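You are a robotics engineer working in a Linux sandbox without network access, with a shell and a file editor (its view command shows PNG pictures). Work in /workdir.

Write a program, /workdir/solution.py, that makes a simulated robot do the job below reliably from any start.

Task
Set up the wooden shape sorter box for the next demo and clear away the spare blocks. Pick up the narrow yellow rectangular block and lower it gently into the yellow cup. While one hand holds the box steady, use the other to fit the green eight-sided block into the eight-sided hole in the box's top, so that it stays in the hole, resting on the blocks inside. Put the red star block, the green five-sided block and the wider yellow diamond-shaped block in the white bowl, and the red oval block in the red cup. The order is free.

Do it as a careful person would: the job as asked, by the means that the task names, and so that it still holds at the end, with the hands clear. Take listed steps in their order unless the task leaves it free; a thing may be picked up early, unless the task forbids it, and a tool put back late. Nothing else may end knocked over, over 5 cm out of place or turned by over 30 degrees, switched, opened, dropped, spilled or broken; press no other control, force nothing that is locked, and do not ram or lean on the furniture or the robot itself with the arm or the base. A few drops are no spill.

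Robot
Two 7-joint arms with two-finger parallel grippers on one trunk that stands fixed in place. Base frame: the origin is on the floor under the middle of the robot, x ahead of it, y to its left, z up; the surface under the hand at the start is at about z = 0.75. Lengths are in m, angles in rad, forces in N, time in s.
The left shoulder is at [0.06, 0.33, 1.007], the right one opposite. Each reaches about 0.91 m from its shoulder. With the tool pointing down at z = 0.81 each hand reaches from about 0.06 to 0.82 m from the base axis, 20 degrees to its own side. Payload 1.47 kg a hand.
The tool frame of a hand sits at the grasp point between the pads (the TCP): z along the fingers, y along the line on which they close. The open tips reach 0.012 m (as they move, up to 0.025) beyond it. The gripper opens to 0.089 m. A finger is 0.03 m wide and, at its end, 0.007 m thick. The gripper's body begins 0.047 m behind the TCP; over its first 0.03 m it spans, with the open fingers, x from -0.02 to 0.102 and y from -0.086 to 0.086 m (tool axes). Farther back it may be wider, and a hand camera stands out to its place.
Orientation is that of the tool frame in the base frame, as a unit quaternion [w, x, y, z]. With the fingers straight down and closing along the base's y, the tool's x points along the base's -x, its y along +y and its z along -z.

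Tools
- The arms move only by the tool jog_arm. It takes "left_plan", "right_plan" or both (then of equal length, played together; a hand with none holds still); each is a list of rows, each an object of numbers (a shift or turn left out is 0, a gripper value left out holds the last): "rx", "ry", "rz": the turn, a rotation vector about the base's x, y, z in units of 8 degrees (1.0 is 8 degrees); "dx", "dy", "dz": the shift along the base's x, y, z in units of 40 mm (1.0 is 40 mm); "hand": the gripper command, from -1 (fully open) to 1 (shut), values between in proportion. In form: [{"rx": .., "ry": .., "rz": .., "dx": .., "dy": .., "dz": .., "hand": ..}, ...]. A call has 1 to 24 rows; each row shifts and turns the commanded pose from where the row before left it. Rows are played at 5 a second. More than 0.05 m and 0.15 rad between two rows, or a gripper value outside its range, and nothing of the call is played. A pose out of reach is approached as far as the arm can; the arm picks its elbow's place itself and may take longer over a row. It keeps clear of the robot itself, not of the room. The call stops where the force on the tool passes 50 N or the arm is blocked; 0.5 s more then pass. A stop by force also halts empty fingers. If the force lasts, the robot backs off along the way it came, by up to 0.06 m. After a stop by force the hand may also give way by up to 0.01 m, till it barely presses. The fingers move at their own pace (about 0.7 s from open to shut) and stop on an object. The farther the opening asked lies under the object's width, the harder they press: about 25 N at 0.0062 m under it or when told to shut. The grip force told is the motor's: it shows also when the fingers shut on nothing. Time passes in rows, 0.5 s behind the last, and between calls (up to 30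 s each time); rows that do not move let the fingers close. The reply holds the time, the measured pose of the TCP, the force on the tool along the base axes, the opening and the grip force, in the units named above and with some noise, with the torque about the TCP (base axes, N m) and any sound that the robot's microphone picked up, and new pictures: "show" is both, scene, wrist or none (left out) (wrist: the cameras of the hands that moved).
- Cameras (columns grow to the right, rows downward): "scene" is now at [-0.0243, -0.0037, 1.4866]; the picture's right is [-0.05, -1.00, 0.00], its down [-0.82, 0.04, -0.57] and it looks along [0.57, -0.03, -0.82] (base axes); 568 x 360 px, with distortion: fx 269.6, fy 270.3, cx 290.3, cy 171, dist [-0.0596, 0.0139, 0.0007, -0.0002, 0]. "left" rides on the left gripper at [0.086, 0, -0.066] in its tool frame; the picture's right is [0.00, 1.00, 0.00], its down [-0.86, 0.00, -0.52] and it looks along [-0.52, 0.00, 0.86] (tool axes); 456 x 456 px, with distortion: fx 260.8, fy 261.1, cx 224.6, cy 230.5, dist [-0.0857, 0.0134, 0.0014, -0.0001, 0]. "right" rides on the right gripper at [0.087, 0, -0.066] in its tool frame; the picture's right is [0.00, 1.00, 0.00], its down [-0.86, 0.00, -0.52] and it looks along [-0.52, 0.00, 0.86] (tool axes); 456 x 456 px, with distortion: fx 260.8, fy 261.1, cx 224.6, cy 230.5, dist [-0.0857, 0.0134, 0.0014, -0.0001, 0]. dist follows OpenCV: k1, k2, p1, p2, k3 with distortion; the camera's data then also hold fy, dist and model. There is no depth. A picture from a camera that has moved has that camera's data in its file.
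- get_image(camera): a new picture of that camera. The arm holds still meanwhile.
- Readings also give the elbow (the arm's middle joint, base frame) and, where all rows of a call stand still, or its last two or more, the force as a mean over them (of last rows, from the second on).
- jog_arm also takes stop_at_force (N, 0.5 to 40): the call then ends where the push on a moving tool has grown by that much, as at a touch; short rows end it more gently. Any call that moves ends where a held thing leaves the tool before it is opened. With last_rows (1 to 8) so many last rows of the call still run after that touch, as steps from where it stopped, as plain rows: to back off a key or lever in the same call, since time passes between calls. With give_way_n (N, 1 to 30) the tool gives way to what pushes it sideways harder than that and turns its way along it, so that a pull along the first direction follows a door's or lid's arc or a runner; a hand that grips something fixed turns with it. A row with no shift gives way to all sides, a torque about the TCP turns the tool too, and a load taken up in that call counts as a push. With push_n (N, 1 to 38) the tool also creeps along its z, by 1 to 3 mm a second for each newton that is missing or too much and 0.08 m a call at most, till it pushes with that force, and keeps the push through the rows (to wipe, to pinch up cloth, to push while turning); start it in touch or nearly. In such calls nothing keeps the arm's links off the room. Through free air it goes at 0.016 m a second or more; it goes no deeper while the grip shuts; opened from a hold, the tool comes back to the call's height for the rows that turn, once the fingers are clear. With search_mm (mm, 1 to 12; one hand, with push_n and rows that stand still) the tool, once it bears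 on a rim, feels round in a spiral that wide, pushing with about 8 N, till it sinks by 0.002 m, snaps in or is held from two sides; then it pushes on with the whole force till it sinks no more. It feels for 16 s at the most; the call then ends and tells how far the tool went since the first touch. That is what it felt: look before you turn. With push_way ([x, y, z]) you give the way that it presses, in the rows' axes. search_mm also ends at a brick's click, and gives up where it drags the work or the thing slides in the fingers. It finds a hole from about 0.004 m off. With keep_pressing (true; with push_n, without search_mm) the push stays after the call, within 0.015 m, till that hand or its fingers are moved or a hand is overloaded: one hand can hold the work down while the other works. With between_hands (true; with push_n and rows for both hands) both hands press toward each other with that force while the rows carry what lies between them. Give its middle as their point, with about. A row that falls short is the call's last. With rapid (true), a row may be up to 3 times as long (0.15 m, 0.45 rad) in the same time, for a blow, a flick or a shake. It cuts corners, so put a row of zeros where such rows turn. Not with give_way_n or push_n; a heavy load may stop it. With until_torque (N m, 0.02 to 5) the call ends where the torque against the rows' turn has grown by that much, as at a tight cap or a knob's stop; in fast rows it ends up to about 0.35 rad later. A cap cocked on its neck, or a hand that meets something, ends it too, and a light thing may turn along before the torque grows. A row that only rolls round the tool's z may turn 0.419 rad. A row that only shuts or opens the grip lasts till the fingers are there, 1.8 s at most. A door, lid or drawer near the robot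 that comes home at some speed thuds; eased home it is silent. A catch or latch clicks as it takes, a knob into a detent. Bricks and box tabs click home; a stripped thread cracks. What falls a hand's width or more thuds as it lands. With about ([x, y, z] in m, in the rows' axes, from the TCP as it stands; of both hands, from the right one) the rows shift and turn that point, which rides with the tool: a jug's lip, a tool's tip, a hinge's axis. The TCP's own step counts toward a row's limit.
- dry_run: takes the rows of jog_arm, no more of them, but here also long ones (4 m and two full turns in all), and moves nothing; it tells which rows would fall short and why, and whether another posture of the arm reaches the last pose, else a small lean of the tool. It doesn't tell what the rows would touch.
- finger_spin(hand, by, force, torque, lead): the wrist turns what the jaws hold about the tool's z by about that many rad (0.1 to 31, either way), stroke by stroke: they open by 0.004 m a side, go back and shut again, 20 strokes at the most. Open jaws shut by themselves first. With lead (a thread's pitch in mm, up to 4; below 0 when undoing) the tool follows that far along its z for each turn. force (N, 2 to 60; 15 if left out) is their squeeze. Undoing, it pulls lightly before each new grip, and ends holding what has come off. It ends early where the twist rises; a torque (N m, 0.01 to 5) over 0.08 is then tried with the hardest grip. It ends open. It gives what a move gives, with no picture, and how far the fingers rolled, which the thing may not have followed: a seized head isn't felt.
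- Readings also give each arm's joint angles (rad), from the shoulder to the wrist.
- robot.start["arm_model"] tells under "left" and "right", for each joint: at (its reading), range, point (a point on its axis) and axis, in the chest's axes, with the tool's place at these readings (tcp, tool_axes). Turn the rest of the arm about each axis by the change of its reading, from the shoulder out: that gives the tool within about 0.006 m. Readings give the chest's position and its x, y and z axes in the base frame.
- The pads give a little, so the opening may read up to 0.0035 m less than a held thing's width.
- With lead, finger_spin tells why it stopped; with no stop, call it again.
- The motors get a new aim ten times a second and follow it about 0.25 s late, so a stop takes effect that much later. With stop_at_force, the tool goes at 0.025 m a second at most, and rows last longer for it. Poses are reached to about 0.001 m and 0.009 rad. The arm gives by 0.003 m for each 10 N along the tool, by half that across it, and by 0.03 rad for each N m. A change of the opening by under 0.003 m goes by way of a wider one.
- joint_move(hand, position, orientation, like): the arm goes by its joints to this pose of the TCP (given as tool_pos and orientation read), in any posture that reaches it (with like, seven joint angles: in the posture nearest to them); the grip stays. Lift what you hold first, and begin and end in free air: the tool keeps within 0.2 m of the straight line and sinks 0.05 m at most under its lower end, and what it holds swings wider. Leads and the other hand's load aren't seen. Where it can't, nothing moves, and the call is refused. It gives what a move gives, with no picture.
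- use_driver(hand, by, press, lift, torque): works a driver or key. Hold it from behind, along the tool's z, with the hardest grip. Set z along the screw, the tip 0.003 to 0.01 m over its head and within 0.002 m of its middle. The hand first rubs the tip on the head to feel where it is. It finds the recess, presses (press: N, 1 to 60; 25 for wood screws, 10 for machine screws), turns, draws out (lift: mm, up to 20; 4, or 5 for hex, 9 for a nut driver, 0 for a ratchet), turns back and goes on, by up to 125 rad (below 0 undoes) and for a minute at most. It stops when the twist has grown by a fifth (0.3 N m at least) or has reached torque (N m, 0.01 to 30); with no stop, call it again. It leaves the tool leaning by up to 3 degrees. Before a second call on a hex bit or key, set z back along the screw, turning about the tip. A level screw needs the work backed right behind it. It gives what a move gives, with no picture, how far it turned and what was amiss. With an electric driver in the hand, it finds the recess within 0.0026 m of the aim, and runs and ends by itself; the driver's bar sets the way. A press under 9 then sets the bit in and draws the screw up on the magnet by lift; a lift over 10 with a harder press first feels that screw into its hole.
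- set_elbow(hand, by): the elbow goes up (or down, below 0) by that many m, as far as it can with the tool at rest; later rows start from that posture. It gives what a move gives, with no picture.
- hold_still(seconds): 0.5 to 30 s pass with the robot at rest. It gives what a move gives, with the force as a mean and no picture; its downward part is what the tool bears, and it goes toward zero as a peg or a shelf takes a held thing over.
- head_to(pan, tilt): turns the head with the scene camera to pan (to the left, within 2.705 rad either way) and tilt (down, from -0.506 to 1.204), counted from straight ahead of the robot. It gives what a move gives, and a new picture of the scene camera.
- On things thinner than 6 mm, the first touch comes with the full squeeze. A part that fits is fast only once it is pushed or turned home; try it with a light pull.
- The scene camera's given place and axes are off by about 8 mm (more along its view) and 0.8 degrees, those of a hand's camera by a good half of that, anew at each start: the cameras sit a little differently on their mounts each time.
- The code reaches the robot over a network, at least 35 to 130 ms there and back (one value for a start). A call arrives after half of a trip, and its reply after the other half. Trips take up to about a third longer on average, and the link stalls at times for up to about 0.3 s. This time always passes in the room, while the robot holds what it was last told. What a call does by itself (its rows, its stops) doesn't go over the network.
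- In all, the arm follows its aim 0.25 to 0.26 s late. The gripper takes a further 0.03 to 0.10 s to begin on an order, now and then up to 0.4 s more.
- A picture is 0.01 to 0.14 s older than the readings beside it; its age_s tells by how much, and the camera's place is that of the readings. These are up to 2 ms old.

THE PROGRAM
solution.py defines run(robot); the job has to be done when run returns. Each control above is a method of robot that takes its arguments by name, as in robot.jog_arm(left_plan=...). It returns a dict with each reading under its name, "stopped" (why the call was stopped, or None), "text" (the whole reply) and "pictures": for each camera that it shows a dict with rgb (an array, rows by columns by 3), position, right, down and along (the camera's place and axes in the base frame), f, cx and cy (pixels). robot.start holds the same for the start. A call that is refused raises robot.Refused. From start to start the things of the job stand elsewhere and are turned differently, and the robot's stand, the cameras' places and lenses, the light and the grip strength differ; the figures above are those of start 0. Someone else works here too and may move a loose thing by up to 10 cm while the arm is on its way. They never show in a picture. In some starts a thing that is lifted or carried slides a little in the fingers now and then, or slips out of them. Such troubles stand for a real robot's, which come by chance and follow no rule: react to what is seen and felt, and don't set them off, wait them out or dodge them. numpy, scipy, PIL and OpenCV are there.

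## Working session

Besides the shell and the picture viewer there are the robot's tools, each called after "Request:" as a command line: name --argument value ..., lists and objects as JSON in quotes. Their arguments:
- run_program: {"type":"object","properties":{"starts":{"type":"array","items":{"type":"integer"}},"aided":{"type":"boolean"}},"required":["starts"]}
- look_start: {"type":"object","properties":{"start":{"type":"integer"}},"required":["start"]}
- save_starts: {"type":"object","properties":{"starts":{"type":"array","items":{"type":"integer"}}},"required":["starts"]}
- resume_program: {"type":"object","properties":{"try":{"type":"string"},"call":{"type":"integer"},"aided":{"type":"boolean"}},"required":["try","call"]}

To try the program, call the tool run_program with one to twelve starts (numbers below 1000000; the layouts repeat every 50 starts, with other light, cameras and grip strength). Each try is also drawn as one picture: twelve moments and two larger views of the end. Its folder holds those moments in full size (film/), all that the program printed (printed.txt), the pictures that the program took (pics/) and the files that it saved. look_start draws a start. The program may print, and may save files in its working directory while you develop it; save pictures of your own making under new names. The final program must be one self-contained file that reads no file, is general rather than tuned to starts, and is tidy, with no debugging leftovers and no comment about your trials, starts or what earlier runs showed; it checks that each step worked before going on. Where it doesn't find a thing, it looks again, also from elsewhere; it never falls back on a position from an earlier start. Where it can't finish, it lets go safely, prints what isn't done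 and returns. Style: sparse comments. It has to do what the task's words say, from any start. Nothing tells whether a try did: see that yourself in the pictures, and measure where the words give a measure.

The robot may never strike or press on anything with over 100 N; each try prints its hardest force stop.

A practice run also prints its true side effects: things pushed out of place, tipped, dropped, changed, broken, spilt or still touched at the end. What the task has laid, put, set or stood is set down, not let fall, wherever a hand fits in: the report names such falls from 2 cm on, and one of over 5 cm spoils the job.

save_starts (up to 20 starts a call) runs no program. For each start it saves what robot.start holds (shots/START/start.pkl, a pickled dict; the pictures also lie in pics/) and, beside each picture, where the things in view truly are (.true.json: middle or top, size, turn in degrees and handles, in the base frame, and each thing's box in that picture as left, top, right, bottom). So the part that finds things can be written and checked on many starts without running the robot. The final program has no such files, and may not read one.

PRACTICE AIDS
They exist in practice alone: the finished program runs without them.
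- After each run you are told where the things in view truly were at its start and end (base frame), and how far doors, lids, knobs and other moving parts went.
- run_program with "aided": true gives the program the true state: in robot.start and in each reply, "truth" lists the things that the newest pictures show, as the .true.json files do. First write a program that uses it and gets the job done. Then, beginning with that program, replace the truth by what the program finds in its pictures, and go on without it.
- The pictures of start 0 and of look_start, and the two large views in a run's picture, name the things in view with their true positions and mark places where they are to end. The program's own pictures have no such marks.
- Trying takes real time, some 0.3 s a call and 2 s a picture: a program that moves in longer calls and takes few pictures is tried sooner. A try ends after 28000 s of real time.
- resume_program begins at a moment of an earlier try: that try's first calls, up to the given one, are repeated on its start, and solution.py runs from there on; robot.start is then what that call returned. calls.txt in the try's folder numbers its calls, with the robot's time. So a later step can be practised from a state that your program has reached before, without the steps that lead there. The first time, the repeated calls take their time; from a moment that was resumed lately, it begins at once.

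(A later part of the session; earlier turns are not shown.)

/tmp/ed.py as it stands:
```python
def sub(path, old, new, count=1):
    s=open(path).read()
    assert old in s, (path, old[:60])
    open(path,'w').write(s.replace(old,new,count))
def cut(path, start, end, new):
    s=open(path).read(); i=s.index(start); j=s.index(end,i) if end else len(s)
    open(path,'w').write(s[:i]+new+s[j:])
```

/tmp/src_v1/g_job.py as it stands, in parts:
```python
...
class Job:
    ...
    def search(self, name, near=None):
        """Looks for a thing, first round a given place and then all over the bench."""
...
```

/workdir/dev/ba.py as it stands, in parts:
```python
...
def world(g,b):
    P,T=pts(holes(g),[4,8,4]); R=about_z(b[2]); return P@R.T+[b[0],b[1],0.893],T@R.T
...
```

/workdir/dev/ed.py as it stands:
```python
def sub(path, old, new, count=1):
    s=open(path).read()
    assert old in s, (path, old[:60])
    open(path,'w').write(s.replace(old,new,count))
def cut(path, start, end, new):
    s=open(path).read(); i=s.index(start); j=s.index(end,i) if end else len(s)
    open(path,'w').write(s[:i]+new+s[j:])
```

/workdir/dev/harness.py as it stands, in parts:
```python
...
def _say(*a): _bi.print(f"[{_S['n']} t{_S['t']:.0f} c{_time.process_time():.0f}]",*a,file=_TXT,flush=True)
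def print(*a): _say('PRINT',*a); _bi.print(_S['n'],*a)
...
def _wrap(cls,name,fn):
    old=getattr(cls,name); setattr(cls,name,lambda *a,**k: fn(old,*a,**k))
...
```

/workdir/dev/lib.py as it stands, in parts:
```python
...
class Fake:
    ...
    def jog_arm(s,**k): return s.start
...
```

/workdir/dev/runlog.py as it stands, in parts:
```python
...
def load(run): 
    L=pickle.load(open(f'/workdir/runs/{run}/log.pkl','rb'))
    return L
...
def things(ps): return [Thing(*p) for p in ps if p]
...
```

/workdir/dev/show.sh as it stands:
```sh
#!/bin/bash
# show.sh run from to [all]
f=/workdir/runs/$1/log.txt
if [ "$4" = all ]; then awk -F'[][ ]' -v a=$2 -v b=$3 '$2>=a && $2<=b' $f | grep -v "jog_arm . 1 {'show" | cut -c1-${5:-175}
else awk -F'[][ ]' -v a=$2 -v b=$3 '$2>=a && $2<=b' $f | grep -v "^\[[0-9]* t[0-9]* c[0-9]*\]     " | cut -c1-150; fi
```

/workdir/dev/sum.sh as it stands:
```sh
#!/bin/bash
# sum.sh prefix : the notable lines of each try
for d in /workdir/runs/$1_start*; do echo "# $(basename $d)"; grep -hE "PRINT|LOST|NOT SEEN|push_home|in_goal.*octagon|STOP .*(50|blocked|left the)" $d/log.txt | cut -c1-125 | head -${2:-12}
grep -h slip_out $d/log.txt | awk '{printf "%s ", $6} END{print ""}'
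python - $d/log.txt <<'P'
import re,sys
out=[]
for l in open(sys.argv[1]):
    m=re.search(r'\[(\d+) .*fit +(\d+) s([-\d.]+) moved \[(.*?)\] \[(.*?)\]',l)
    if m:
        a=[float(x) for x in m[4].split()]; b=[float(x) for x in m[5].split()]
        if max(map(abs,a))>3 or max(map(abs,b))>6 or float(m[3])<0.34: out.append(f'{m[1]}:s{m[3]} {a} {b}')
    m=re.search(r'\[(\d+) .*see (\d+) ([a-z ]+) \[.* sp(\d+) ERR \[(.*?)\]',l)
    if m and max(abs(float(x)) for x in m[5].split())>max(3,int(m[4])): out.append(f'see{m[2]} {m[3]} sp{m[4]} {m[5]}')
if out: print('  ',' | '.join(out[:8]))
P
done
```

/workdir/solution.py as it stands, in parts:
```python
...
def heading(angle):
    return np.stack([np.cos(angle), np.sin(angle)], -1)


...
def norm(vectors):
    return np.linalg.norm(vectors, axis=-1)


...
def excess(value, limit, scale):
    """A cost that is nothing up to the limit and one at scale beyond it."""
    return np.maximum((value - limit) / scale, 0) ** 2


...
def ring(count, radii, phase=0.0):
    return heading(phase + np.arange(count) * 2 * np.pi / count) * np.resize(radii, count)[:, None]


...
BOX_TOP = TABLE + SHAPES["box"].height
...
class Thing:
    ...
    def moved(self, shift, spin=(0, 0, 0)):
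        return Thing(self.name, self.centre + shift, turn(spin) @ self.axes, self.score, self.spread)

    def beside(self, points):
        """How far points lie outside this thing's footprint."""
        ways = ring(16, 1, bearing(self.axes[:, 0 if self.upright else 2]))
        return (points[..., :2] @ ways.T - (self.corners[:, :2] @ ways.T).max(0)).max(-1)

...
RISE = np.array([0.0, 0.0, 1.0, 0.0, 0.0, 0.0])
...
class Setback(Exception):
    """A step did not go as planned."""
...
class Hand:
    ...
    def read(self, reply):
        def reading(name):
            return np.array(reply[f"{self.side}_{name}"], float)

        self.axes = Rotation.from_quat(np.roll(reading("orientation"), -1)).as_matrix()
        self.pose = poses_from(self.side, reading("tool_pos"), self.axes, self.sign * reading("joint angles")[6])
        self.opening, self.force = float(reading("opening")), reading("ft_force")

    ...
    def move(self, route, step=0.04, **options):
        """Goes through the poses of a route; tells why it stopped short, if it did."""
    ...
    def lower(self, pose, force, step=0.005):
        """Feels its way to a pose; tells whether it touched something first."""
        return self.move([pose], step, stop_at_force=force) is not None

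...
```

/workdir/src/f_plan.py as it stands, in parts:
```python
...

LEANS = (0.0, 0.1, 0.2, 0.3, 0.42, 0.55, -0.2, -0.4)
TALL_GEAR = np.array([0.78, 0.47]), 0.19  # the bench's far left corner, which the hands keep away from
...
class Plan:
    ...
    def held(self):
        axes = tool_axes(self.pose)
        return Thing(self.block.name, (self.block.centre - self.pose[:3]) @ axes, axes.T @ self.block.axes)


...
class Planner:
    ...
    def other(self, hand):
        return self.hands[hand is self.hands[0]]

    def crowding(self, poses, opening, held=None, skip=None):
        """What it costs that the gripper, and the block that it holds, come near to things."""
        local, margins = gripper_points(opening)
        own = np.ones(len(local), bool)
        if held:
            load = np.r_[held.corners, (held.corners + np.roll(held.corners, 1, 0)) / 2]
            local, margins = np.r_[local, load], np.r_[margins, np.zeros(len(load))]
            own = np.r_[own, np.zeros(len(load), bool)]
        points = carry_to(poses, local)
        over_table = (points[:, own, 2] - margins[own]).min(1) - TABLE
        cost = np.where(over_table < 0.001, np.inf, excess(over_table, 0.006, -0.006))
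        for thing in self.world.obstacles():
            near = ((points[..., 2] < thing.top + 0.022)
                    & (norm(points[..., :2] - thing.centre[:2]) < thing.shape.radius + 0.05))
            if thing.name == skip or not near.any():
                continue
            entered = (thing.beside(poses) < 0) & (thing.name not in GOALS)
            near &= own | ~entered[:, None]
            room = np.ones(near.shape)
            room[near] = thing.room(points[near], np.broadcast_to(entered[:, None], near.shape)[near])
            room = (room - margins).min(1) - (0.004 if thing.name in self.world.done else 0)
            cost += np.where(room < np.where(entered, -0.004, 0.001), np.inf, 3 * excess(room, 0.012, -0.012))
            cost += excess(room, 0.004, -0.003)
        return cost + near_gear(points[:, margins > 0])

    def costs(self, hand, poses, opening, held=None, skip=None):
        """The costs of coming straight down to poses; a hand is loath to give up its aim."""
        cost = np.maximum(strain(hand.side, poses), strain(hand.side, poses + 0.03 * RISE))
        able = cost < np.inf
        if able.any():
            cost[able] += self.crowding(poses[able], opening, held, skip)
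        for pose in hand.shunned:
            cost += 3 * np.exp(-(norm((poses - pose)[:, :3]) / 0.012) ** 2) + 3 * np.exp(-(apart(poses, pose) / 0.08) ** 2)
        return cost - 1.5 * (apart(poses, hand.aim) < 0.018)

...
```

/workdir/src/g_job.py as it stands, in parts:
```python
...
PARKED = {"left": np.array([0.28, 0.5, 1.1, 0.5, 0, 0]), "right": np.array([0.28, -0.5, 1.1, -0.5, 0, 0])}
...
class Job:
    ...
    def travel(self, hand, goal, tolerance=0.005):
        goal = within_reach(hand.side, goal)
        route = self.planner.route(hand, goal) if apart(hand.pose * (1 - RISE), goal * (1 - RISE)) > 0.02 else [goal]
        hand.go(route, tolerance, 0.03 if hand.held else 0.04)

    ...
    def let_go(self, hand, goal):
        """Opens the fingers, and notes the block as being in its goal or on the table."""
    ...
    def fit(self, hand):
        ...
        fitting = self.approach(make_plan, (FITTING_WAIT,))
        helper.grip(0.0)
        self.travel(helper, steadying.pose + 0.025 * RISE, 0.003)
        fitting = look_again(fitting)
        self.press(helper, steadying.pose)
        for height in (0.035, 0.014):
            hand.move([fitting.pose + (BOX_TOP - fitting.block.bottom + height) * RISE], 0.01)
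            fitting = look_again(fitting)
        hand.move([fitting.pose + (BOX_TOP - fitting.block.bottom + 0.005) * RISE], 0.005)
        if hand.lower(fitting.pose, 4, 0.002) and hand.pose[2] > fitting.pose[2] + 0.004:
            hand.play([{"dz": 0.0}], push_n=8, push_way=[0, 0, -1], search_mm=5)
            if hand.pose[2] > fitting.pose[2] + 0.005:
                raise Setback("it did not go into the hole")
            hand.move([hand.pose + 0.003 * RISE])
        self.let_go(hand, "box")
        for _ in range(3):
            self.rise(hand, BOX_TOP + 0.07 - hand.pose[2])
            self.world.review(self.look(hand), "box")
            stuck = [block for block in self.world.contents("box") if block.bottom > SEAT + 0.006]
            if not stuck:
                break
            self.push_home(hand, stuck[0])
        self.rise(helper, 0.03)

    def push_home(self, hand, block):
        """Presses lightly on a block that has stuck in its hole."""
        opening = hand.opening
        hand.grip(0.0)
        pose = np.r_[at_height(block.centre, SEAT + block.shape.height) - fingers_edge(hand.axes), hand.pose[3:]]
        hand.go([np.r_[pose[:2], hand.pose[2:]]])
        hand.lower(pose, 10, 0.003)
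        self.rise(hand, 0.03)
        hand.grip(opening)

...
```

```bash
cd /workdir && python - <<'E'
import pickle
L=pickle.load(open('runs/018_start25/log.pkl','rb')); p=None
for e in L:
    t=(e['truth'] or {}).get('shape sorter box')
    if t and (t['centre'],t['yaw'])!=p: p=(t['centre'],t['yaw']); print(e['n'],p)
E
dev/show.sh 018_start25 158 192 all 150 | grep -v " see .*\(cup\|bowl\)" | sed 's/ J \[.*el [0-9.]*//' | tail -42
```

```text
17 ([0.451, 0.053, 0.821], -126.0)
188 ([0.449, 0.052, 0.821], -124.0)
[168 t312 c60]  steadying [ 0.44   0.094  0.919  0.156 -0.006 -0.008] [ 0.461 -0.026  0.921 -1.309 -0.194  0.724] -0.8
[169 t313 c60]     jog_arm r 1  {'hand': 1.0} pos [0.2791, -0.5007, 1.0983] f [0.6, 1.2, -0.5] w 0.0002 11.1 J [ 0.1 -0.8 -0.5  2.2 -0.3  1.6  0.2] el
[170 t314 c60]     jog_arm r 1   pos [0.2791, -0.5007, 1.0983] f [0.7, 0.4, 0.1] w 0.0002 11.5 
[170 t314 c60]  travel right [ 0.461 -0.026  0.946 -1.309 -0.194  0.724]
[171 t319 c60]     jog_arm r 19   pos [0.4626, -0.0262, 0.9466] f [0.3, 0.3, 0.6] w 0.0002 11.1 
[172 t319 c60]   fit  45 s0.59 moved [ 0.  -0.1 -0. ] [-0.2 -0.   0.7]
[172 t319 c60]   held octagon [0.44  0.094 0.975] s0.00 sp3 ERR [1.2 0.8 1.7] -1 tilt 1/1 [-1.645 -0.038  1.768]
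[172 t319 c60] == press []
[173 t324 c60]     jog_arm r 19 {'stop_at_force': 4}  pos [0.4607, -0.0261, 0.9209] f [0.2, 0.2, 1.1] w 0.0002 11.0 J [ 0.6  0.1 -0.2  2.1  1.   1.   
[173 t324 c60]       text: stopped in row 16 (right hand): the force on the tool changed by as much as was asked; the commanded pose now lies on the r
[173 t324 c60]  lower (4, 0.002) True miss [-0.7  0.3  8.4  5.2 -3.   3.2]
[174 t325 c60]     jog_arm r 6 {'push_n': 10, 'push_way': [0, 0, -1], 'keep_pressing': True}  pos [0.4608, -0.0261, 0.9209] f [-3.8, -2.0, 10.4] w 0.0
[175 t327 c60]     jog_arm l 4   pos [0.4396, 0.0937, 0.9801] f [-0.7, -0.3, 0.3] w 0.0331 19.5 
[176 t328 c61]   fit  46 s0.54 moved [ 0.2  0.1 -0.2] [-0.6 -0.1  0.6]
[176 t328 c61]   held octagon [0.441 0.094 0.948] s0.00 sp3 ERR [0.7 0.1 0.9] -1 tilt 1/0 [-1.645 -0.038  1.768]
[176 t328 c61]   see 46 box [0.451 0.053 0.822] s0.78 sp5 ERR [-0.2  0.1  0.5] -0 tilt 0/0
[177 t329 c61]     jog_arm l 4   pos [0.4417, 0.0938, 0.959] f [0.1, 0.1, 0.3] w 0.0331 20.4 
[178 t330 c61]   fit  47 s0.60 moved [-0.1  0.2  0. ] [ 0.1  0.  -0.1]
[178 t330 c61]   held octagon [0.443 0.094 0.927] s0.00 sp3 ERR [0.8 0.4 1.8] -1 tilt 0/1 [-1.645 -0.038  1.768]
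[178 t330 c61]   see 47 box [0.451 0.053 0.822] s0.74 sp4 ERR [-0.2 -0.1  0.5] -0 tilt 0/0
[179 t332 c61]     jog_arm l 3   pos [0.4412, 0.0927, 0.9511] f [0.1, -1.1, -0.4] w 0.0331 19.6 
[180 t334 c61]     jog_arm l 18 {'stop_at_force': 4}  pos [0.4409, 0.0923, 0.947] f [0.8, 0.0, 0.2] w 0.0331 20.1 J [ 0.2 -0.   0.4  2.1  0.   1.   0.
[180 t334 c61]       text: stopped in row 5 (left hand): the force on the tool changed by as much as was asked; the commanded pose now lies on the row
[181 t334 c61]     hold_still r 0 {'seconds': 0.5}  pos [0.4609, -0.0261, 0.9209] f [-4.3, -2.0, 9.4] w 0.0002 14.4 J [ 0.6  0.1 -0.2  2.1  1.   1.   
[181 t334 c61]  lower (4, 0.002) True miss [-0.  -1.3 28.2  0.8  1.2  0.4]
[182 t343 c61]     jog_arm l 1 {'push_n': 8, 'push_way': [0, 0, -1], 'search_mm': 5}  pos [0.4398, 0.094, 0.9175] f [0.2, 0.2, -1.0] w 0.0337 19.5 J [
[182 t343 c61]       text: the left tool went since the first touch: [-0.0016, 0.0019, -0.029] / stopped in row 1 (left hand): it sank and bears again
[183 t344 c61]     hold_still r 0 {'seconds': 0.5}  pos [0.4612, -0.0262, 0.9208] f [-2.0, -1.9, 9.7] w 0.0002 13.9 J [ 0.6  0.1 -0.2  2.1  1.   1.   
[184 t345 c61]     jog_arm l 2   pos [0.4403, 0.0942, 0.9208] f [0.7, 0.4, -0.7] w 0.0337 19.8 
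[185 t346 c61]     jog_arm l 1  {'hand': 0.10786516853932582} pos [0.4401, 0.0942, 0.9208] f [-0.4, -0.1, -0.4] w 0.0397 0.1 J [ 0.2 -0.   0.4  2.2  0
[186 t347 c61]     jog_arm l 1   pos [0.4401, 0.0942, 0.9208] f [-0.7, 1.1, -0.6] w 0.0397 0.2 
[187 t348 c61]     jog_arm l 4   pos [0.4394, 0.095, 0.9628] f [-0.2, -0.3, 0.2] w 0.0397 0.0 
[188 t349 c62]   see 48 box [0.448 0.052 0.822] s0.69 sp5 ERR [-0.5  0.5  0.5] -0 tilt 0/0
[188 t349 c62]  in_goal 48 octagon [0.438 0.093 0.877] s0.58 sp3 ERR [0.6 1.3 1. ] -0 tilt 0/1
[189 t350 c62]     jog_arm r 3   pos [0.4616, -0.0249, 0.9441] f [-0.2, 0.1, -0.3] w 0.0002 11.4 
[190 t351 c62]     jog_arm r 2   pos [0.4615, -0.0269, 0.9517] f [0.0, 0.2, -0.8] w 0.0002 11.0 
[190 t351 c62] == finish []
[190 t351 c62]  travel left [0.28 0.5  1.1  0.5  0.   0.  ]
[191 t355 c62]     jog_arm l 17   pos [0.2805, 0.4999, 1.1015] f [0.6, 0.1, -0.2] w 0.0397 0.1 
[191 t355 c62]  travel right [ 0.28 -0.5   1.1  -0.5   0.    0.  ]
[192 t360 c62]     jog_arm r 19   pos [0.2774, -0.4994, 1.1011] f [-0.7, 0.7, 0.1] w 0.0002 11.1 
[192 t360 c62] END
```

```bash
cd /workdir && PYTHONPATH=dev python - <<'E'
from ed import *
cut('src/g_job.py','        hand.move([fitting.pose + (BOX_TOP - fitting.block.bottom + 0.005) * RISE], 0.005)','        self.let_go(hand, "box")','''        self.feel_in(hand, fitting)
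''')
sub('src/g_job.py','    def push_home(','''    def feel_in(self, hand, fitting):
        """Lowers the octagon into its hole; where it touches the rim instead, it tries a little to the side."""
        clear = (BOX_TOP - fitting.block.bottom + 0.005) * RISE
        for offset in np.r_[[[0, 0]], ring(6, 0.0025, fitting.pose[3])[[0, 3, 1, 4, 2, 5]]]:
            pose = fitting.pose + np.r_[offset, 0, 0, 0, 0]
            hand.move([hand.pose + (pose + clear - hand.pose) * RISE, pose + clear], 0.005)
            if not hand.lower(pose, 3.5, 0.002) or hand.pose[2] < pose[2] + 0.004:
                return
        raise Setback("it did not go into the hole")

    def push_home(''')
s=open('src/g_job.py').read(); line=[l for l in s.split('\n') if l.startswith('PARKED')][0]+'\n'
sub('src/g_job.py',line,'')
sub('src/f_plan.py','LEANS = (',line+'LEANS = (')
sub('src/f_plan.py','''            room = (room - margins).min(1) - (0.004 if thing.name in self.world.done else 0)
            cost += np.where(room < np.where(entered, -0.004, 0.001), np.inf, 3 * excess(room, 0.012, -0.012))
            cost += excess(room, 0.004, -0.003)
''','''            room = (room - margins).min(1)
            cost[room < np.where(entered, -0.004, 0.001)] = np.inf
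            room -= 0.004 * (thing.name in self.world.done)
            cost += 3 * excess(room, 0.012, -0.012) + excess(room, 0.004, -0.003)
''')
sub('src/f_plan.py','''        for pose in hand.shunned:''','''        cost += excess(norm((poses - PARKED[self.other(hand).side])[:, :2]), 0.22, -0.06)
        for pose in hand.shunned:''')
E
cat > dev/gremlin.py <<'E'


# ======== dev gremlin: false beliefs stand in for moved things; forced drops
_R=np.random.default_rng(); _G={'skip':0,'did':set()}
def _shift(j,name,tag):
    w=j.world
    if tag in _G['did'] or name not in w.things or _R.random()>_P_MOVE: return
    _G['did'].add(tag); t=w.things[name]
    for _ in range(40):
        d=np.r_[heading(_R.uniform(0,6.283))*_R.uniform(0.02,0.1),0]
        m=t.moved(d,[0,0,_R.uniform(-.5,.5)])
        if t.bottom>0.8 or not(0.33<m.centre[0]<0.78 and -0.42<m.centre[1]<0.3): continue
        if all(o.beside(m.centre)>t.shape.radius+0.02 for o in w.things.values() if o is not t and o.bottom<0.8):
            m.spread=0.005; w.things[name]=m; _G['skip']=int(_R.random()<.5 and name!='box'); _say('GREMLIN',name,np.round(d,3),'skip',_G['skip']); return
def _gpick(old,j,name):
    _shift(j,name,name); return old(j,name)
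_wrap(Job,'pick',_gpick)
def _gset(old,j,hand,goal):
    if goal and (hand.held.name,'drop') not in _G['did'] and _R.random()<_P_DROP:
        _G['did'].add((hand.held.name,'drop')); g=j.world.things[goal]
        p=hand.pose.copy(); p[:2]+=_R.uniform(0.1,0.9)*(g.centre[:2]-p[:2]); p[2]=max(p[2],0.93); j.travel(hand,p)
        _say('GREMLIN drop',hand.held.name); hand.robot.jog_arm(**{hand.side+'_plan':[{'hand':0.0}]+[{'dz':0.0}]*2}); hand.robot.jog_arm(**{hand.side+'_plan':[{'hand':1.0}]})
    if goal: _shift(j,goal,(goal,hand.held.name))
    return old(j,hand,goal)
_wrap(Job,'set_down',_gset)
def _gfit(old,j,hand):
    if 'odrop' not in _G['did'] and _R.random()<_P_DROP:
        _G['did'].add('odrop'); g=j.world.things['box']
        p=hand.pose.copy(); p[:2]+=_R.uniform(0.1,1)*(g.centre[:2]-p[:2]); p[2]=max(p[2],0.98); j.travel(hand,p)
        _say('GREMLIN drop',hand.held.name); hand.robot.jog_arm(**{hand.side+'_plan':[{'hand':0.0}]+[{'dz':0.0}]*2}); hand.robot.jog_arm(**{hand.side+'_plan':[{'hand':1.0}]})
    _shift(j,'box','box'); return old(j,hand)
_wrap(Job,'fit',_gfit)
def _gsee(old,w,v):
    if _G['skip']: _G['skip']=0; _S.pop('inhand',None); return
    old(w,v)
_wrap(World,'see',_gsee)
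E
cat > build.sh <<'E'
#!/bin/bash
# build.sh [dev [p_move p_drop]]
cd /workdir; cat src/[a-y]_*.py > solution.py
[ "$1" = dev ] && cat dev/harness.py >> solution.py
[ -n "$2" ] && { echo "_P_MOVE,_P_DROP=$2,$3" >> solution.py; cat dev/gremlin.py >> solution.py; }
python -m py_compile solution.py && rm -rf __pycache__ && wc -l solution.py
E
sed -i 's/"PRINT|LOST|/"GREMLIN|PRINT|LOST|/' dev/sum.sh; ./build.sh dev 0.4 0
```

```text
1707 solution.py
```

Request:
run_program --starts '[31,32,33,34,35,36]' --aided true

```text
start 31: the program ran to its end; ended at 427 s after 228 calls; force stops 0; side effects: none; picture: runs/019_start31/film.png
truly, at the start (base frame, m): rectangle block middle [0.609, 0.084, 0.913], turned -121.0 degrees; cup yellow top [0.747, -0.04, 0.754], turned -90.0 degrees; shape sorter box middle [0.652, 0.111, 0.821], turned -105.0 degrees; octagon block middle [0.388, 0.165, 0.77], turned -82.0 degrees; octagon hole top [0.629, 0.146, 0.886], turned -105.0 degrees; star block middle [0.58, -0.061, 0.77], turned 153.0 degrees; bowl top [0.54, -0.362, 0.757], turned 45.0 degrees; pentagon block middle [0.674, -0.13, 0.77], turned 58.0 degrees; diamond block middle [0.443, -0.057, 0.77], turned 137.0 degrees; oval block middle [0.37, -0.091, 0.77], turned -30.0 degrees; cup red top [0.587, -0.168, 0.754], turned 74.0 degrees; clover block middle [0.62, 0.146, 0.839], turned -15.0 degrees; hexagon block middle [0.62, 0.146, 0.805], turned -105.0 degrees
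truly, at the end (base frame, m): rectangle block middle [0.749, -0.038, 0.774], turned -45.0 degrees; cup yellow top [0.747, -0.04, 0.754], turned -90.0 degrees; shape sorter box middle [0.652, 0.111, 0.821], turned -105.0 degrees; octagon block middle [0.629, 0.145, 0.876], turned 30.0 degrees; octagon hole top [0.629, 0.146, 0.886], turned -105.0 degrees; star block middle [0.529, -0.383, 0.781], turned 79.0 degrees; bowl top [0.533, -0.366, 0.757], turned 42.0 degrees; pentagon block middle [0.503, -0.353, 0.789], turned 37.0 degrees; diamond block middle [0.544, -0.353, 0.777], turned 167.0 degrees; oval block middle [0.588, -0.168, 0.774], turned -76.0 degrees; cup red top [0.587, -0.168, 0.754], turned 74.0 degrees; round peg middle [0.552, -0.54, 0.784], turned -90.0 degrees; square peg middle [0.552, -0.59, 0.784], turned -90.0 degrees; sorting tray middle [0.517, -0.6, 0.762], turned -90.0 degrees; bowl middle [0.533, -0.366, 0.778], turned 42.0 degrees; hexagonal peg middle [0.552, -0.64, 0.784], turned -90.0 degrees
truly, parts that move: sliding lid slides from 0 (shut) to 120 (open) mm: -0 at the start, -0 to -0 on the way, -0 at the end
202 octagon: it did not go into the hole.

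start 32: the program ran to its end; ended at 670 s after 347 calls; force stops 0; side effects: none; picture: runs/019_start32/film.png
truly, at the start (base frame, m): rectangle block middle [0.664, 0.151, 0.913], turned -123.0 degrees; cup yellow top [0.428, 0.115, 0.754], turned -28.0 degrees; shape sorter box middle [0.708, 0.176, 0.821], turned -107.0 degrees; octagon block middle [0.484, 0.219, 0.77], turned 102.0 degrees; octagon hole top [0.686, 0.211, 0.886], turned -107.0 degrees; star block middle [0.463, -0.031, 0.77], turned 72.0 degrees; bowl top [0.333, -0.251, 0.757], turned -171.0 degrees; pentagon block middle [0.37, 0.005, 0.77], turned -179.0 degrees; diamond block middle [0.318, -0.126, 0.77], turned 160.0 degrees; oval block middle [0.616, -0.106, 0.77], turned -91.0 degrees; cup red top [0.528, -0.21, 0.754], turned -114.0 degrees; nesting cup middle [0.428, 0.115, 0.78], turned -28.0 degrees; clover block middle [0.677, 0.212, 0.839], turned -17.0 degrees; hexagon block middle [0.677, 0.212, 0.805], turned -107.0 degrees; parallelogram block middle [0.659, 0.16, 0.779], turned -103.0 degrees; sliding lid middle [0.726, 0.234, 0.829], slid to -0.0 (shut 0.0, open 0.12)
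truly, at the end (base frame, m): rectangle block middle [0.426, 0.116, 0.774], turned -120.0 degrees; cup yellow top [0.428, 0.115, 0.754], turned -28.0 degrees; shape sorter box middle [0.708, 0.176, 0.821], turned -107.0 degrees; octagon block middle [0.687, 0.211, 0.876], turned -152.0 degrees; octagon hole top [0.686, 0.211, 0.886], turned -107.0 degrees; star block middle [0.366, -0.255, 0.784], turned 3.0 degrees; bowl top [0.34, -0.256, 0.757], turned -174.0 degrees; pentagon block middle [0.34, -0.236, 0.781], turned -103.0 degrees; diamond block middle [0.331, -0.269, 0.777], turned 119.0 degrees; oval block middle [0.528, -0.208, 0.774], turned -78.0 degrees; cup red top [0.528, -0.209, 0.754], turned -114.0 degrees; round peg middle [0.4, -0.49, 0.784], turned -90.0 degrees; square peg middle [0.4, -0.54, 0.784], turned -90.0 degrees; hexagonal peg middle [0.4, -0.59, 0.784], turned -90.0 degrees; sorting tray middle [0.365, -0.55, 0.762], turned -90.0 degrees; bowl middle [0.34, -0.256, 0.778], turned -174.0 degrees
truly, parts that move: sliding lid slides from 0 (shut) to 120 (open) mm: -0 at the start, -0 to -0 on the way, -0 at the end
142 star: the bowl was not found.
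165 star: the bowl was not found.
170 star: the left arm fell short.
174 star: the left arm fell short.
234 pentagon: the bowl was not found.

start 33: the program ran to its end; ended at 689 s after 341 calls; force stops 0; side effects: none; picture: runs/019_start33/film.png
truly, at the start (base frame, m): rectangle block middle [0.415, 0.143, 0.913], turned -100.0 degrees; cup yellow top [0.694, 0.008, 0.754], turned 91.0 degrees; shape sorter box middle [0.446, 0.184, 0.821], turned -84.0 degrees; octagon block middle [0.327, 0.217, 0.77], turned -71.0 degrees; octagon hole top [0.412, 0.208, 0.886], turned -84.0 degrees; star block middle [0.297, 0.048, 0.77], turned 174.0 degrees; bowl top [0.482, -0.363, 0.757], turned -18.0 degrees; pentagon block middle [0.505, -0.156, 0.77], turned -141.0 degrees; diamond block middle [0.284, -0.244, 0.77], turned -94.0 degrees; oval block middle [0.531, -0.073, 0.77], turned -166.0 degrees; cup red top [0.431, -0.058, 0.754], turned 169.0 degrees; clover block middle [0.403, 0.206, 0.839], turned 6.0 degrees; sliding lid middle [0.44, 0.245, 0.829], slid to -0.0 (shut 0.0, open 0.12); hexagon block middle [0.403, 0.206, 0.805], turned -84.0 degrees; nesting cup middle [0.431, -0.058, 0.781], turned 169.0 degrees; parallelogram block middle [0.407, 0.15, 0.779], turned -80.0 degrees
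truly, at the end (base frame, m): rectangle block middle [0.694, 0.006, 0.774], turned -135.0 degrees; cup yellow top [0.694, 0.008, 0.754], turned 91.0 degrees; shape sorter box middle [0.446, 0.184, 0.821], turned -84.0 degrees; octagon block middle [0.412, 0.208, 0.876], turned -39.0 degrees; octagon hole top [0.412, 0.208, 0.886], turned -84.0 degrees; star block middle [0.47, -0.343, 0.782], turned -169.0 degrees; bowl top [0.477, -0.361, 0.757], turned -20.0 degrees; pentagon block middle [0.45, -0.374, 0.787], turned -128.0 degrees; diamond block middle [0.491, -0.37, 0.777], turned -147.0 degrees; oval block middle [0.428, -0.06, 0.774], turned -137.0 degrees; cup red top [0.43, -0.06, 0.754], turned 169.0 degrees; round peg middle [0.41, -0.54, 0.784], turned -90.0 degrees; square peg middle [0.41, -0.59, 0.784], turned -90.0 degrees; hexagonal peg middle [0.41, -0.64, 0.784], turned -90.0 degrees; sorting tray middle [0.375, -0.6, 0.762], turned -90.0 degrees; bowl middle [0.477, -0.361, 0.778], turned -20.0 degrees
truly, parts that move: sliding lid slides from 0 (shut) to 120 (open) mm: -0 at the start, -0 to -0 on the way, -0 at the end
175 pentagon: the bowl was not found.
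198 pentagon: the bowl was not found.
221 pentagon: the bowl was not found.
244 pentagon: the bowl was not found.

start 34: the program ran to its end; ended at 383 s after 203 calls; force stops 0; side effects: none; picture: runs/019_start34/film.png
truly, at the start (base frame, m): rectangle block middle [0.686, 0.112, 0.913], turned -142.0 degrees; cup yellow top [0.449, -0.123, 0.754], turned 157.0 degrees; shape sorter box middle [0.736, 0.121, 0.821], turned -126.0 degrees; octagon block middle [0.451, 0.094, 0.77], turned 2.0 degrees; octagon hole top [0.727, 0.162, 0.886], turned -126.0 degrees; star block middle [0.404, -0.006, 0.77], turned -135.0 degrees; bowl top [0.495, -0.39, 0.757], turned 50.0 degrees; pentagon block middle [0.665, -0.369, 0.77], turned -7.0 degrees; diamond block middle [0.584, -0.247, 0.77], turned -101.0 degrees; oval block middle [0.51, 0.02, 0.77], turned 72.0 degrees; cup red top [0.758, -0.194, 0.754], turned 32.0 degrees; nesting cup middle [0.449, -0.123, 0.78], turned 157.0 degrees; bowl middle [0.495, -0.39, 0.778], turned 50.0 degrees
truly, at the end (base frame, m): rectangle block middle [0.449, -0.124, 0.774], turned -135.0 degrees; cup yellow top [0.449, -0.123, 0.754], turned 157.0 degrees; shape sorter box middle [0.736, 0.121, 0.821], turned -126.0 degrees; octagon block middle [0.727, 0.161, 0.876], turned -36.0 degrees; octagon hole top [0.727, 0.162, 0.886], turned -126.0 degrees; star block middle [0.497, -0.412, 0.782], turned 80.0 degrees; bowl top [0.507, -0.392, 0.757], turned 44.0 degrees; pentagon block middle [0.539, -0.404, 0.791], turned -90.0 degrees; diamond block middle [0.513, -0.378, 0.777], turned 177.0 degrees; oval block middle [0.759, -0.195, 0.774], turned 89.0 degrees; round peg middle [0.475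, -0.59, 0.784], turned -90.0 degrees; square peg middle [0.475, -0.64, 0.784], turned -90.0 degrees; sorting tray middle [0.44, -0.65, 0.762], turned -90.0 degrees; bowl middle [0.507, -0.392, 0.778], turned 44.0 degrees; hexagonal peg middle [0.475, -0.69, 0.784], turned -90.0 degrees
truly, parts that move: sliding lid slides from 0 (shut) to 120 (open) mm: -0 at the start, -0 to -0 on the way, -0 at the end; controller turret turns from 0 (shut) to -50 (open) degrees: 0 at the start, 0 to 0 on the way, 0 at the end

start 35: the program ran to its end; ended at 402 s after 207 calls; force stops 0; side effects: none; picture: runs/019_start35/film.png
truly, at the start (base frame, m): rectangle block middle [0.588, 0.135, 0.913], turned -150.0 degrees; shape sorter box middle [0.639, 0.137, 0.821], turned -135.0 degrees; octagon block middle [0.525, 0.283, 0.77], turned -108.0 degrees; octagon hole top [0.636, 0.179, 0.886], turned -135.0 degrees; star block middle [0.52, -0.091, 0.77], turned -92.0 degrees; bowl top [0.495, -0.372, 0.757], turned -54.0 degrees; pentagon block middle [0.452, 0.018, 0.77], turned -30.0 degrees; diamond block middle [0.352, 0.052, 0.77], turned -162.0 degrees; oval block middle [0.641, -0.126, 0.77], turned -61.0 degrees; cup red top [0.693, -0.266, 0.754], turned -175.0 degrees; parallelogram block middle [0.588, 0.146, 0.779], turned -131.0 degrees
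truly, at the end (base frame, m): rectangle block middle [0.615, -0.05, 0.774], turned -120.0 degrees; shape sorter box middle [0.639, 0.137, 0.821], turned -135.0 degrees; octagon block middle [0.636, 0.178, 0.876], turned -90.0 degrees; octagon hole top [0.636, 0.179, 0.886], turned -135.0 degrees; star block middle [0.473, -0.389, 0.783], turned 140.0 degrees; bowl top [0.487, -0.369, 0.757], turned -53.0 degrees; pentagon block middle [0.463, -0.353, 0.787], turned -177.0 degrees; diamond block middle [0.499, -0.361, 0.777], turned 135.0 degrees; oval block middle [0.692, -0.266, 0.774], turned -90.0 degrees; cup red top [0.693, -0.267, 0.754], turned -175.0 degrees; round peg middle [0.446, -0.54, 0.784], turned -90.0 degrees; square peg middle [0.446, -0.59, 0.784], turned -90.0 degrees; sorting tray middle [0.411, -0.6, 0.762], turned -90.0 degrees; hexagonal peg middle [0.446, -0.64, 0.784], turned -90.0 degrees; bowl middle [0.487, -0.369, 0.778], turned -53.0 degrees
truly, parts that move: sliding lid slides from 0 (shut) to 120 (open) mm: -0 at the start, -0 to -0 on the way, -0 at the end; controller turret turns from 0 (shut) to -50 (open) degrees: 0 at the start, 0 to 0 on the way, 0 at the end

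start 36: the program ran to its end; ended at 362 s after 193 calls; force stops 0; side effects: none; picture: runs/019_start36/film.png
truly, at the start (base frame, m): rectangle block middle [0.702, 0.193, 0.913], turned 82.0 degrees; cup yellow top [0.757, -0.074, 0.754], turned 46.0 degrees; shape sorter box middle [0.672, 0.152, 0.821], turned 98.0 degrees; octagon block middle [0.462, 0.033, 0.77], turned -119.0 degrees; octagon hole top [0.707, 0.129, 0.886], turned 98.0 degrees; star block middle [0.373, -0.027, 0.77], turned -108.0 degrees; bowl top [0.519, -0.423, 0.757], turned 179.0 degrees; pentagon block middle [0.61, -0.12, 0.77], turned -139.0 degrees; diamond block middle [0.567, -0.28, 0.77], turned 35.0 degrees; oval block middle [0.473, -0.244, 0.77], turned -21.0 degrees; cup red top [0.687, -0.213, 0.754], turned 91.0 degrees
truly, at the end (base frame, m): rectangle block middle [0.761, -0.077, 0.774], turned 60.0 degrees; cup yellow top [0.757, -0.075, 0.754], turned 46.0 degrees; shape sorter box middle [0.672, 0.152, 0.821], turned 98.0 degrees; octagon block middle [0.706, 0.129, 0.876], turned -37.0 degrees; octagon hole top [0.707, 0.129, 0.886], turned 98.0 degrees; star block middle [0.504, -0.412, 0.781], turned -148.0 degrees; bowl top [0.524, -0.417, 0.757], turned -175.0 degrees; pentagon block middle [0.54, -0.392, 0.787], turned -159.0 degrees; diamond block middle [0.537, -0.426, 0.777], turned 31.0 degrees; oval block middle [0.687, -0.213, 0.774], turned -76.0 degrees; cup red top [0.687, -0.213, 0.754], turned 91.0 degrees; round peg middle [0.485, -0.56, 0.784], turned -90.0 degrees; square peg middle [0.485, -0.61, 0.784], turned -90.0 degrees; sorting tray middle [0.45, -0.62, 0.762], turned -90.0 degrees; hexagonal peg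 middle [0.485, -0.66, 0.784], turned -90.0 degrees; bowl middle [0.524, -0.417, 0.778], turned -175.0 degrees
truly, parts that move: sliding lid slides from 0 (shut) to 120 (open) mm: -0 at the start, -0 to -0 on the way, -0 at the end; controller turret turns from 0 (shut) to -50 (open) degrees: 0 at the start, 0 to 0 on the way, 0 at the end
```

```bash
cd /workdir && dev/sum.sh 019 14 | cut -c1-110 | grep -v "^s0\|^s1\|in_goal"; dev/show.sh 019_start31 176 204 all 150 | grep -v " see .*\(cup\|bowl\)\|text:\|hold_still" | sed 's/ J \[.*//' | tail -36
```

```text
# 019_start31
[121 t222 c36] GREMLIN pentagon [0.024 0.026 0.   ] skip 1
[149 t272 c45] GREMLIN octagon [-0.046  0.087  0.   ] skip 0
[164 t299 c49] GREMLIN box [0.035 0.053 0.   ] skip 0
[167 t306 c51]   see 43 box LOST
[202 t367 c55] PRINT octagon: it did not go into the hole.
# 019_start32
[58 t118 c22] GREMLIN red cup [ 0.022 -0.015  0.   ] skip 0
[88 t170 c31] GREMLIN bowl [ 0.076 -0.01   0.   ] skip 0
[116 t216 c40] GREMLIN bowl [0.024 0.004 0.   ] skip 1
[120 t225 c42]   see 31 bowl LOST
[142 t276 c50] PRINT star: the bowl was not found.
[165 t327 c57] PRINT star: the bowl was not found.
[170 t336 c58] PRINT star: the left arm fell short.
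[174 t341 c58] PRINT star: the left arm fell short.
[191 t367 c60] GREMLIN pentagon [0.072 0.024 0.   ] skip 1
[234 t454 c67] PRINT pentagon: the bowl was not found.
[259 t498 c75] GREMLIN bowl [0.026 0.077 0.   ] skip 1
[263 t507 c77]   see 84 bowl LOST
[284 t548 c82] GREMLIN octagon [ 0.054 -0.05   0.   ] skip 0
   138:s0.06 [-3.4, -0.3, 2.6] [0.3, -0.3, -1.8] | 140:s0.06 [-3.8, -0.1, 0.7] [0.2, -1.2, -1.4] | 142:s0.10 [
# 019_start33
[45 t96 c16] GREMLIN oval [ 0.06 -0.04  0.  ] skip 0
[65 t140 c23] GREMLIN red cup [0.006 0.037 0.   ] skip 1
[95 t194 c30] GREMLIN bowl [0.015 0.015 0.   ] skip 1
[149 t295 c47] GREMLIN bowl [-0.069  0.062  0.   ] skip 1
[153 t302 c48]   see 39 bowl LOST
[175 t349 c54] PRINT pentagon: the bowl was not found.
[198 t399 c60] PRINT pentagon: the bowl was not found.
[221 t450 c67] PRINT pentagon: the bowl was not found.
[244 t500 c74] PRINT pentagon: the bowl was not found.
[312 t631 c86] GREMLIN pentagon [0.031 0.021 0.   ] skip 0
   67:s0.58 [0.5, 0.2, 4.7] [-0.6, -1.0, 0.5] | 73:s0.45 [0.3, 0.1, 3.8] [0.4, 0.2, -0.2] | 215:s0.63 [-3.7, -
# 019_start34
[44 t94 c17] GREMLIN oval [-0.016 -0.015  0.   ] skip 0
[59 t122 c21] GREMLIN red cup [0.005 0.034 0.   ] skip 1
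[63 t129 c22]   see 17 red cup LOST
[92 t176 c29] GREMLIN bowl [0.033 0.003 0.   ] skip 1
[142 t268 c46] GREMLIN bowl [ 0.019 -0.025  0.   ] skip 1
[161 t303 c51] GREMLIN octagon [ 0.039 -0.041  0.   ] skip 1
[168 t317 c53]   see 42 octagon LOST
# 019_start35
[45 t96 c18] GREMLIN oval [-0.014 -0.015  0.   ] skip 1
[62 t126 c21] GREMLIN red cup [-0.035  0.06   0.   ] skip 0
[141 t269 c45] GREMLIN bowl [-0.04   0.021  0.   ] skip 0
[144 t278 c46]   see 37 bowl LOST
   see34 bowl sp11   4.1 -15.5
# 019_start36
[73 t143 c21] GREMLIN diamond [0.019 0.022 0.   ] skip 1
[139 t252 c39] GREMLIN bowl [-0.076  0.049  0.   ] skip 0
[167 t303 c46] GREMLIN box [-0.033  0.023  0.   ] skip 0
[169 t309 c48]   see 43 box LOST
[176 t331 c54]     jog_arm r 18 {'stop_at_force': 4}  pos [0.6868, 0.0406, 0.9209] f [0.5, 1.0, 1.2] w 0.0002 23.0
[176 t331 c54]  lower (4, 0.002) True miss [-1.   0.3  8.4 -3.   6.9 -0. ]
[177 t333 c54]     jog_arm r 6 {'push_n': 10, 'push_way': [0, 0, -1], 'keep_pressing': True}  pos [0.6868, 0.0405, 0.9208] f [-2.1, -2.0, 11.3] w 0.00
[178 t334 c54]     jog_arm l 5   pos [0.6277, 0.1456, 0.9774] f [-0.5, 0.5, -0.2] w 0.0331 27.8
[179 t335 c54]   fit  47 s0.47 moved [ 0.6 -0.1 -0.9] [ 0.1 -0.6  0.4]
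[179 t335 c54]   held octagon [0.628 0.145 0.949] s0.00 sp3 ERR [ 1.  -0.6  1.1] -0 tilt 0/1 [-1.497 -0.018  1.768]
[179 t335 c54]   see 47 box [0.651 0.111 0.822] s0.79 sp5 ERR [-0.7  0.1  0.5] 0 tilt 0/0
[180 t337 c54]     jog_arm l 4   pos [0.6272, 0.1459, 0.9562] f [0.0, 0.0, 0.3] w 0.0331 27.7
[181 t338 c55]   fit  48 s0.54 moved [-0.1  0.5  0.6] [-0.2  2.4 -1. ]
[181 t338 c55]   held octagon [0.627 0.145 0.927] s0.00 sp3 ERR [ 0.2 -1.   0.2] 1 tilt 2/1 [-1.497 -0.018  1.768]
[181 t338 c55]   see 48 box [0.652 0.111 0.822] s0.72 sp4 ERR [-0.4 -0.4  0.5] 0 tilt 0/0
[182 t340 c55]     jog_arm l 4   pos [0.6291, 0.1468, 0.9463] f [0.1, -0.4, -0.7] w 0.0331 28.1
[183 t341 c55]     jog_arm l 15 {'stop_at_force': 3.5}  pos [0.6291, 0.1462, 0.9419] f [0.0, -0.5, -0.3] w 0.0331 28.2
[184 t342 c55]  lower (3.5, 0.002) True miss [-0.1  0.1 23.   0.7  3.9  6. ]
[185 t344 c55]     jog_arm l 4   pos [0.6322, 0.1457, 0.9469] f [-0.3, -0.1, -0.4] w 0.0331 27.2
[186 t345 c55]     jog_arm l 16 {'stop_at_force': 3.5}  pos [0.6324, 0.1455, 0.9425] f [-0.7, -0.5, 0.0] w 0.0331 28.4
[187 t346 c55]  lower (3.5, 0.002) True miss [ 0.5  1.  23.8  0.7  2.8 -1.9]
[188 t348 c55]     jog_arm l 4   pos [0.6271, 0.1463, 0.9473] f [-0.4, 0.0, -0.5] w 0.0331 28.0
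[189 t350 c55]     jog_arm l 16 {'stop_at_force': 3.5}  pos [0.6263, 0.1467, 0.9422] f [0.1, 0.7, -0.3] w 0.0331 27.8
[190 t351 c55]  lower (3.5, 0.002) True miss [-0.5 -0.1 23.4  0.7 -4.8  1.2]
[191 t352 c55]     jog_arm l 3   pos [0.6318, 0.1478, 0.9465] f [0.3, -0.1, 0.3] w 0.0331 27.6
[192 t354 c55]     jog_arm l 15 {'stop_at_force': 3.5}  pos [0.6312, 0.1473, 0.9426] f [-0.5, 0.9, -0.2] w 0.0331 27.4
[193 t355 c55]  lower (3.5, 0.002) True miss [ 0.2 -0.6 23.7 -1.3  2.8 -1.9]
[194 t356 c55]     jog_arm l 3   pos [0.628, 0.1451, 0.947] f [0.5, 0.1, 0.1] w 0.0331 28.4
[195 t358 c55]     jog_arm l 16 {'stop_at_force': 3.5}  pos [0.6277, 0.1437, 0.9423] f [-0.1, -0.7, 0.5] w 0.0331 27.5
[196 t359 c55]  lower (3.5, 0.002) True miss [ 0.3 -0.7 23.4  0.7 -2.8  0.9]
[197 t360 c55]     jog_arm l 3   pos [0.629, 0.1484, 0.9481] f [-0.2, -0.4, 0.5] w 0.0331 28.0
[198 t362 c55]     jog_arm l 16 {'stop_at_force': 3.5}  pos [0.6281, 0.1481, 0.9423] f [-0.5, -0.4, -0.3] w 0.0331 27.8
[199 t363 c55]  lower (3.5, 0.002) True miss [-0.3  0.3 23.7 -1.3 -0.9  0.7]
[200 t364 c55]     jog_arm l 4   pos [0.6305, 0.1429, 0.9472] f [-0.4, 1.3, -0.2] w 0.0331 27.9
[201 t366 c55]     jog_arm l 16 {'stop_at_force': 3.5}  pos [0.6297, 0.1442, 0.9425] f [0.4, -0.2, 0.3] w 0.0331 27.4
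[202 t367 c55]  lower (3.5, 0.002) True miss [-0.1  0.5 23.7 -1.3  0.8 -1.6]
[202 t367 c55] PRINT octagon: it did not go into the hole.
[202 t367 c55] == regroup []
[203 t369 c55]     jog_arm l 7   pos [0.6298, 0.143, 1.0029] f [0.3, 0.5, 0.0] w 0.0331 27.7
[204 t371 c55]     jog_arm r 7   pos [0.687, 0.0405, 0.9722] f [0.3, -0.7, 0.0] w 0.0002 22.4
```

```bash
cd /workdir && python - <<'E'
import pickle,re,os,numpy as np
L=pickle.load(open('runs/019_start31/log.pkl','rb'))
for k in('octagon block','octagon hole_top'): print(L[48]['truth'][k])
for run in sorted(os.listdir('runs')):
    if run[:3] not in('016','017','018','019') or run=='016_start11': continue
    T=open(f'runs/{run}/log.txt').read().split('== press')[1].split('\n')
    held=[l for l in T if 'held octagon' in l][:2]; box=[l for l in T if ' box [' in l][:2]
    lo=[l for l in T if ' lower (' in l][1]; i=T.index(lo); j=[l for l in T[:i] if 'stop_at_force' in l][-1]
    g=lambda l,k='ERR ':np.array(re.search(k+r'\[(.*?)\]',l)[1].split(),float)
    d=g(held[-1])[:2]-g(box[-1])[:2]
    print(run[4:].ljust(8),'rel err',d.round(1),'miss',g(lo,'miss ')[:3],'f',re.search(r' f (\[.*?\])',j)[1],'w',re.search(r' w (\S+ \S+)',j)[1])
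E
```

```text
{'name': 'octagon block', 'centre': [0.627, 0.146, 0.927], 'size': [0.033, 0.033, 0.04], 'yaw': -60.0, 'tilt': 1, 'foot_top_z': [0.907, 0.947]}
{'name': 'octagon hole', 'top': [0.629, 0.146, 0.886], 'size': [0.036, 0.036], 'yaw': -105.0}
start10  rel err [ 1.  -0.5] miss [ 1.1 -1.2 -0.4] f [0.8, 1.0, -0.2] w 0.0333 28.1
start12  rel err [ 0.2 -0.2] miss [-0.2 -0.8 -0.5] f [-0.7, 0.7, 2.1] w 0.0333 28.3
start13  rel err [0.8 0.1] miss [-0.1  0.3 -0.9] f [0.0, -1.1, -0.4] w 0.0335 28.2
start14  rel err [ 0.3 -0.3] miss [ 1.4  0.9 -0.7] f [-1.1, -1.3, 0.9] w 0.0333 27.7
start4   rel err [ 1.7 -0.4] miss [ 0.2  0.  23.7] f [-0.6, -1.1, 0.2] w 0.0332 28.2
start8   rel err [ 0.  -0.6] miss [ 0.1  0.2 19.4] f [-1.0, -0.1, 0.6] w 0.0333 27.7
start9   rel err [-0.1 -1.4] miss [ 0.1 -1.3 22.3] f [0.0, 0.5, 0.1] w 0.0339 22.8
start11  rel err [0.5 0.3] miss [0.2 0.6 1.3] f [0.1, -1.0, 0.2] w 0.0331 27.6
start15  rel err [ 0.1 -1. ] miss [-0.5  0.3  1.4] f [1.1, -2.4, -0.1] w 0.0336 27.6
start16  rel err [0.3 0.3] miss [ 0.2  0.4 -0.3] f [0.2, -0.3, 0.1] w 0.0337 21.2
start17  rel err [0.6 0. ] miss [ 2.3 -0.2  0.2] f [-1.1, 0.7, -0.6] w 0.0333 28.0
start18  rel err [ 1.5 -0.7] miss [-0.5 -0.6  0.1] f [0.0, 0.2, 0.1] w 0.0332 28.1
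start19  rel err [1.6 0.5] miss [-0.1 -0.1 21.6] f [1.3, -0.2, -0.2] w 0.0336 28.2
start20  rel err [0.2 0.8] miss [1.2 0.5 1.6] f [-0.7, -0.7, -0.9] w 0.0333 27.7
start9   rel err [ 0.9 -0.1] miss [0.  0.1 0.3] f [0.1, -0.5, 0.4] w 0.033 22.8
start21  rel err [1.2 0.6] miss [-0.2  0.5 -0.9] f [1.7, -0.3, -0.1] w 0.033 21.6
start22  rel err [-0.2  2.1] miss [ 0.3 -0.5 23.8] f [0.9, 0.3, -0.7] w 0.0337 21.2
start23  rel err [-0.5  0.4] miss [-0.7 -0.8 -0.8] f [-0.1, 0.3, 0.0] w 0.0332 27.7
start24  rel err [ 1.1 -0.6] miss [ 1.2  0.4 -0.3] f [0.2, 0.4, 0.7] w 0.0335 21.1
start25  rel err [1.  0.5] miss [-0.  -1.3 28.2] f [0.8, 0.0, 0.2] w 0.0331 20.1
start26  rel err [ 0.4 -0.5] miss [-1.  -0.5 -0.1] f [1.2, -0.5, 0.1] w 0.0333 28.2
start27  rel err [1.8 0.3] miss [ 0.3 -0.3  0.4] f [0.6, 0.5, 0.2] w 0.0338 27.7
start28  rel err [-0.4  0.2] miss [-0.5 -0.2  0.1] f [-0.5, 0.8, 0.0] w 0.0337 27.9
start29  rel err [ 0.8 -0.3] miss [0.1 0.5 1. ] f [0.3, -0.1, -0.2] w 0.0334 28.3
start30  rel err [-0.4  0.6] miss [-0.3  0.2  0.4] f [-0.9, 1.0, -0.9] w 0.0335 27.5
start31  rel err [ 0.6 -0.6] miss [-0.1  0.1 23. ] f [0.0, -0.5, -0.3] w 0.0331 28.2
start32  rel err [-0.2  0.8] miss [1.4 1.1 0.8] f [-1.1, 0.5, 0.4] w 0.0333 27.4
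start33  rel err [-0.8  0.8] miss [-0.2  0.9 -0.7] f [0.6, -0.7, -0.4] w 0.0335 20.8
start34  rel err [2.  0.2] miss [1.  0.4 0.1] f [-0.3, 0.5, -0.5] w 0.0334 29.0
start35  rel err [0.3 0.2] miss [-0.1 -0.3  0.3] f [-0.2, -0.6, -0.8] w 0.0331 27.6
start36  rel err [0.2 0.4] miss [ 0.8 -0.2  0.3] f [1.1, 0.9, 0.1] w 0.0331 28.2
```

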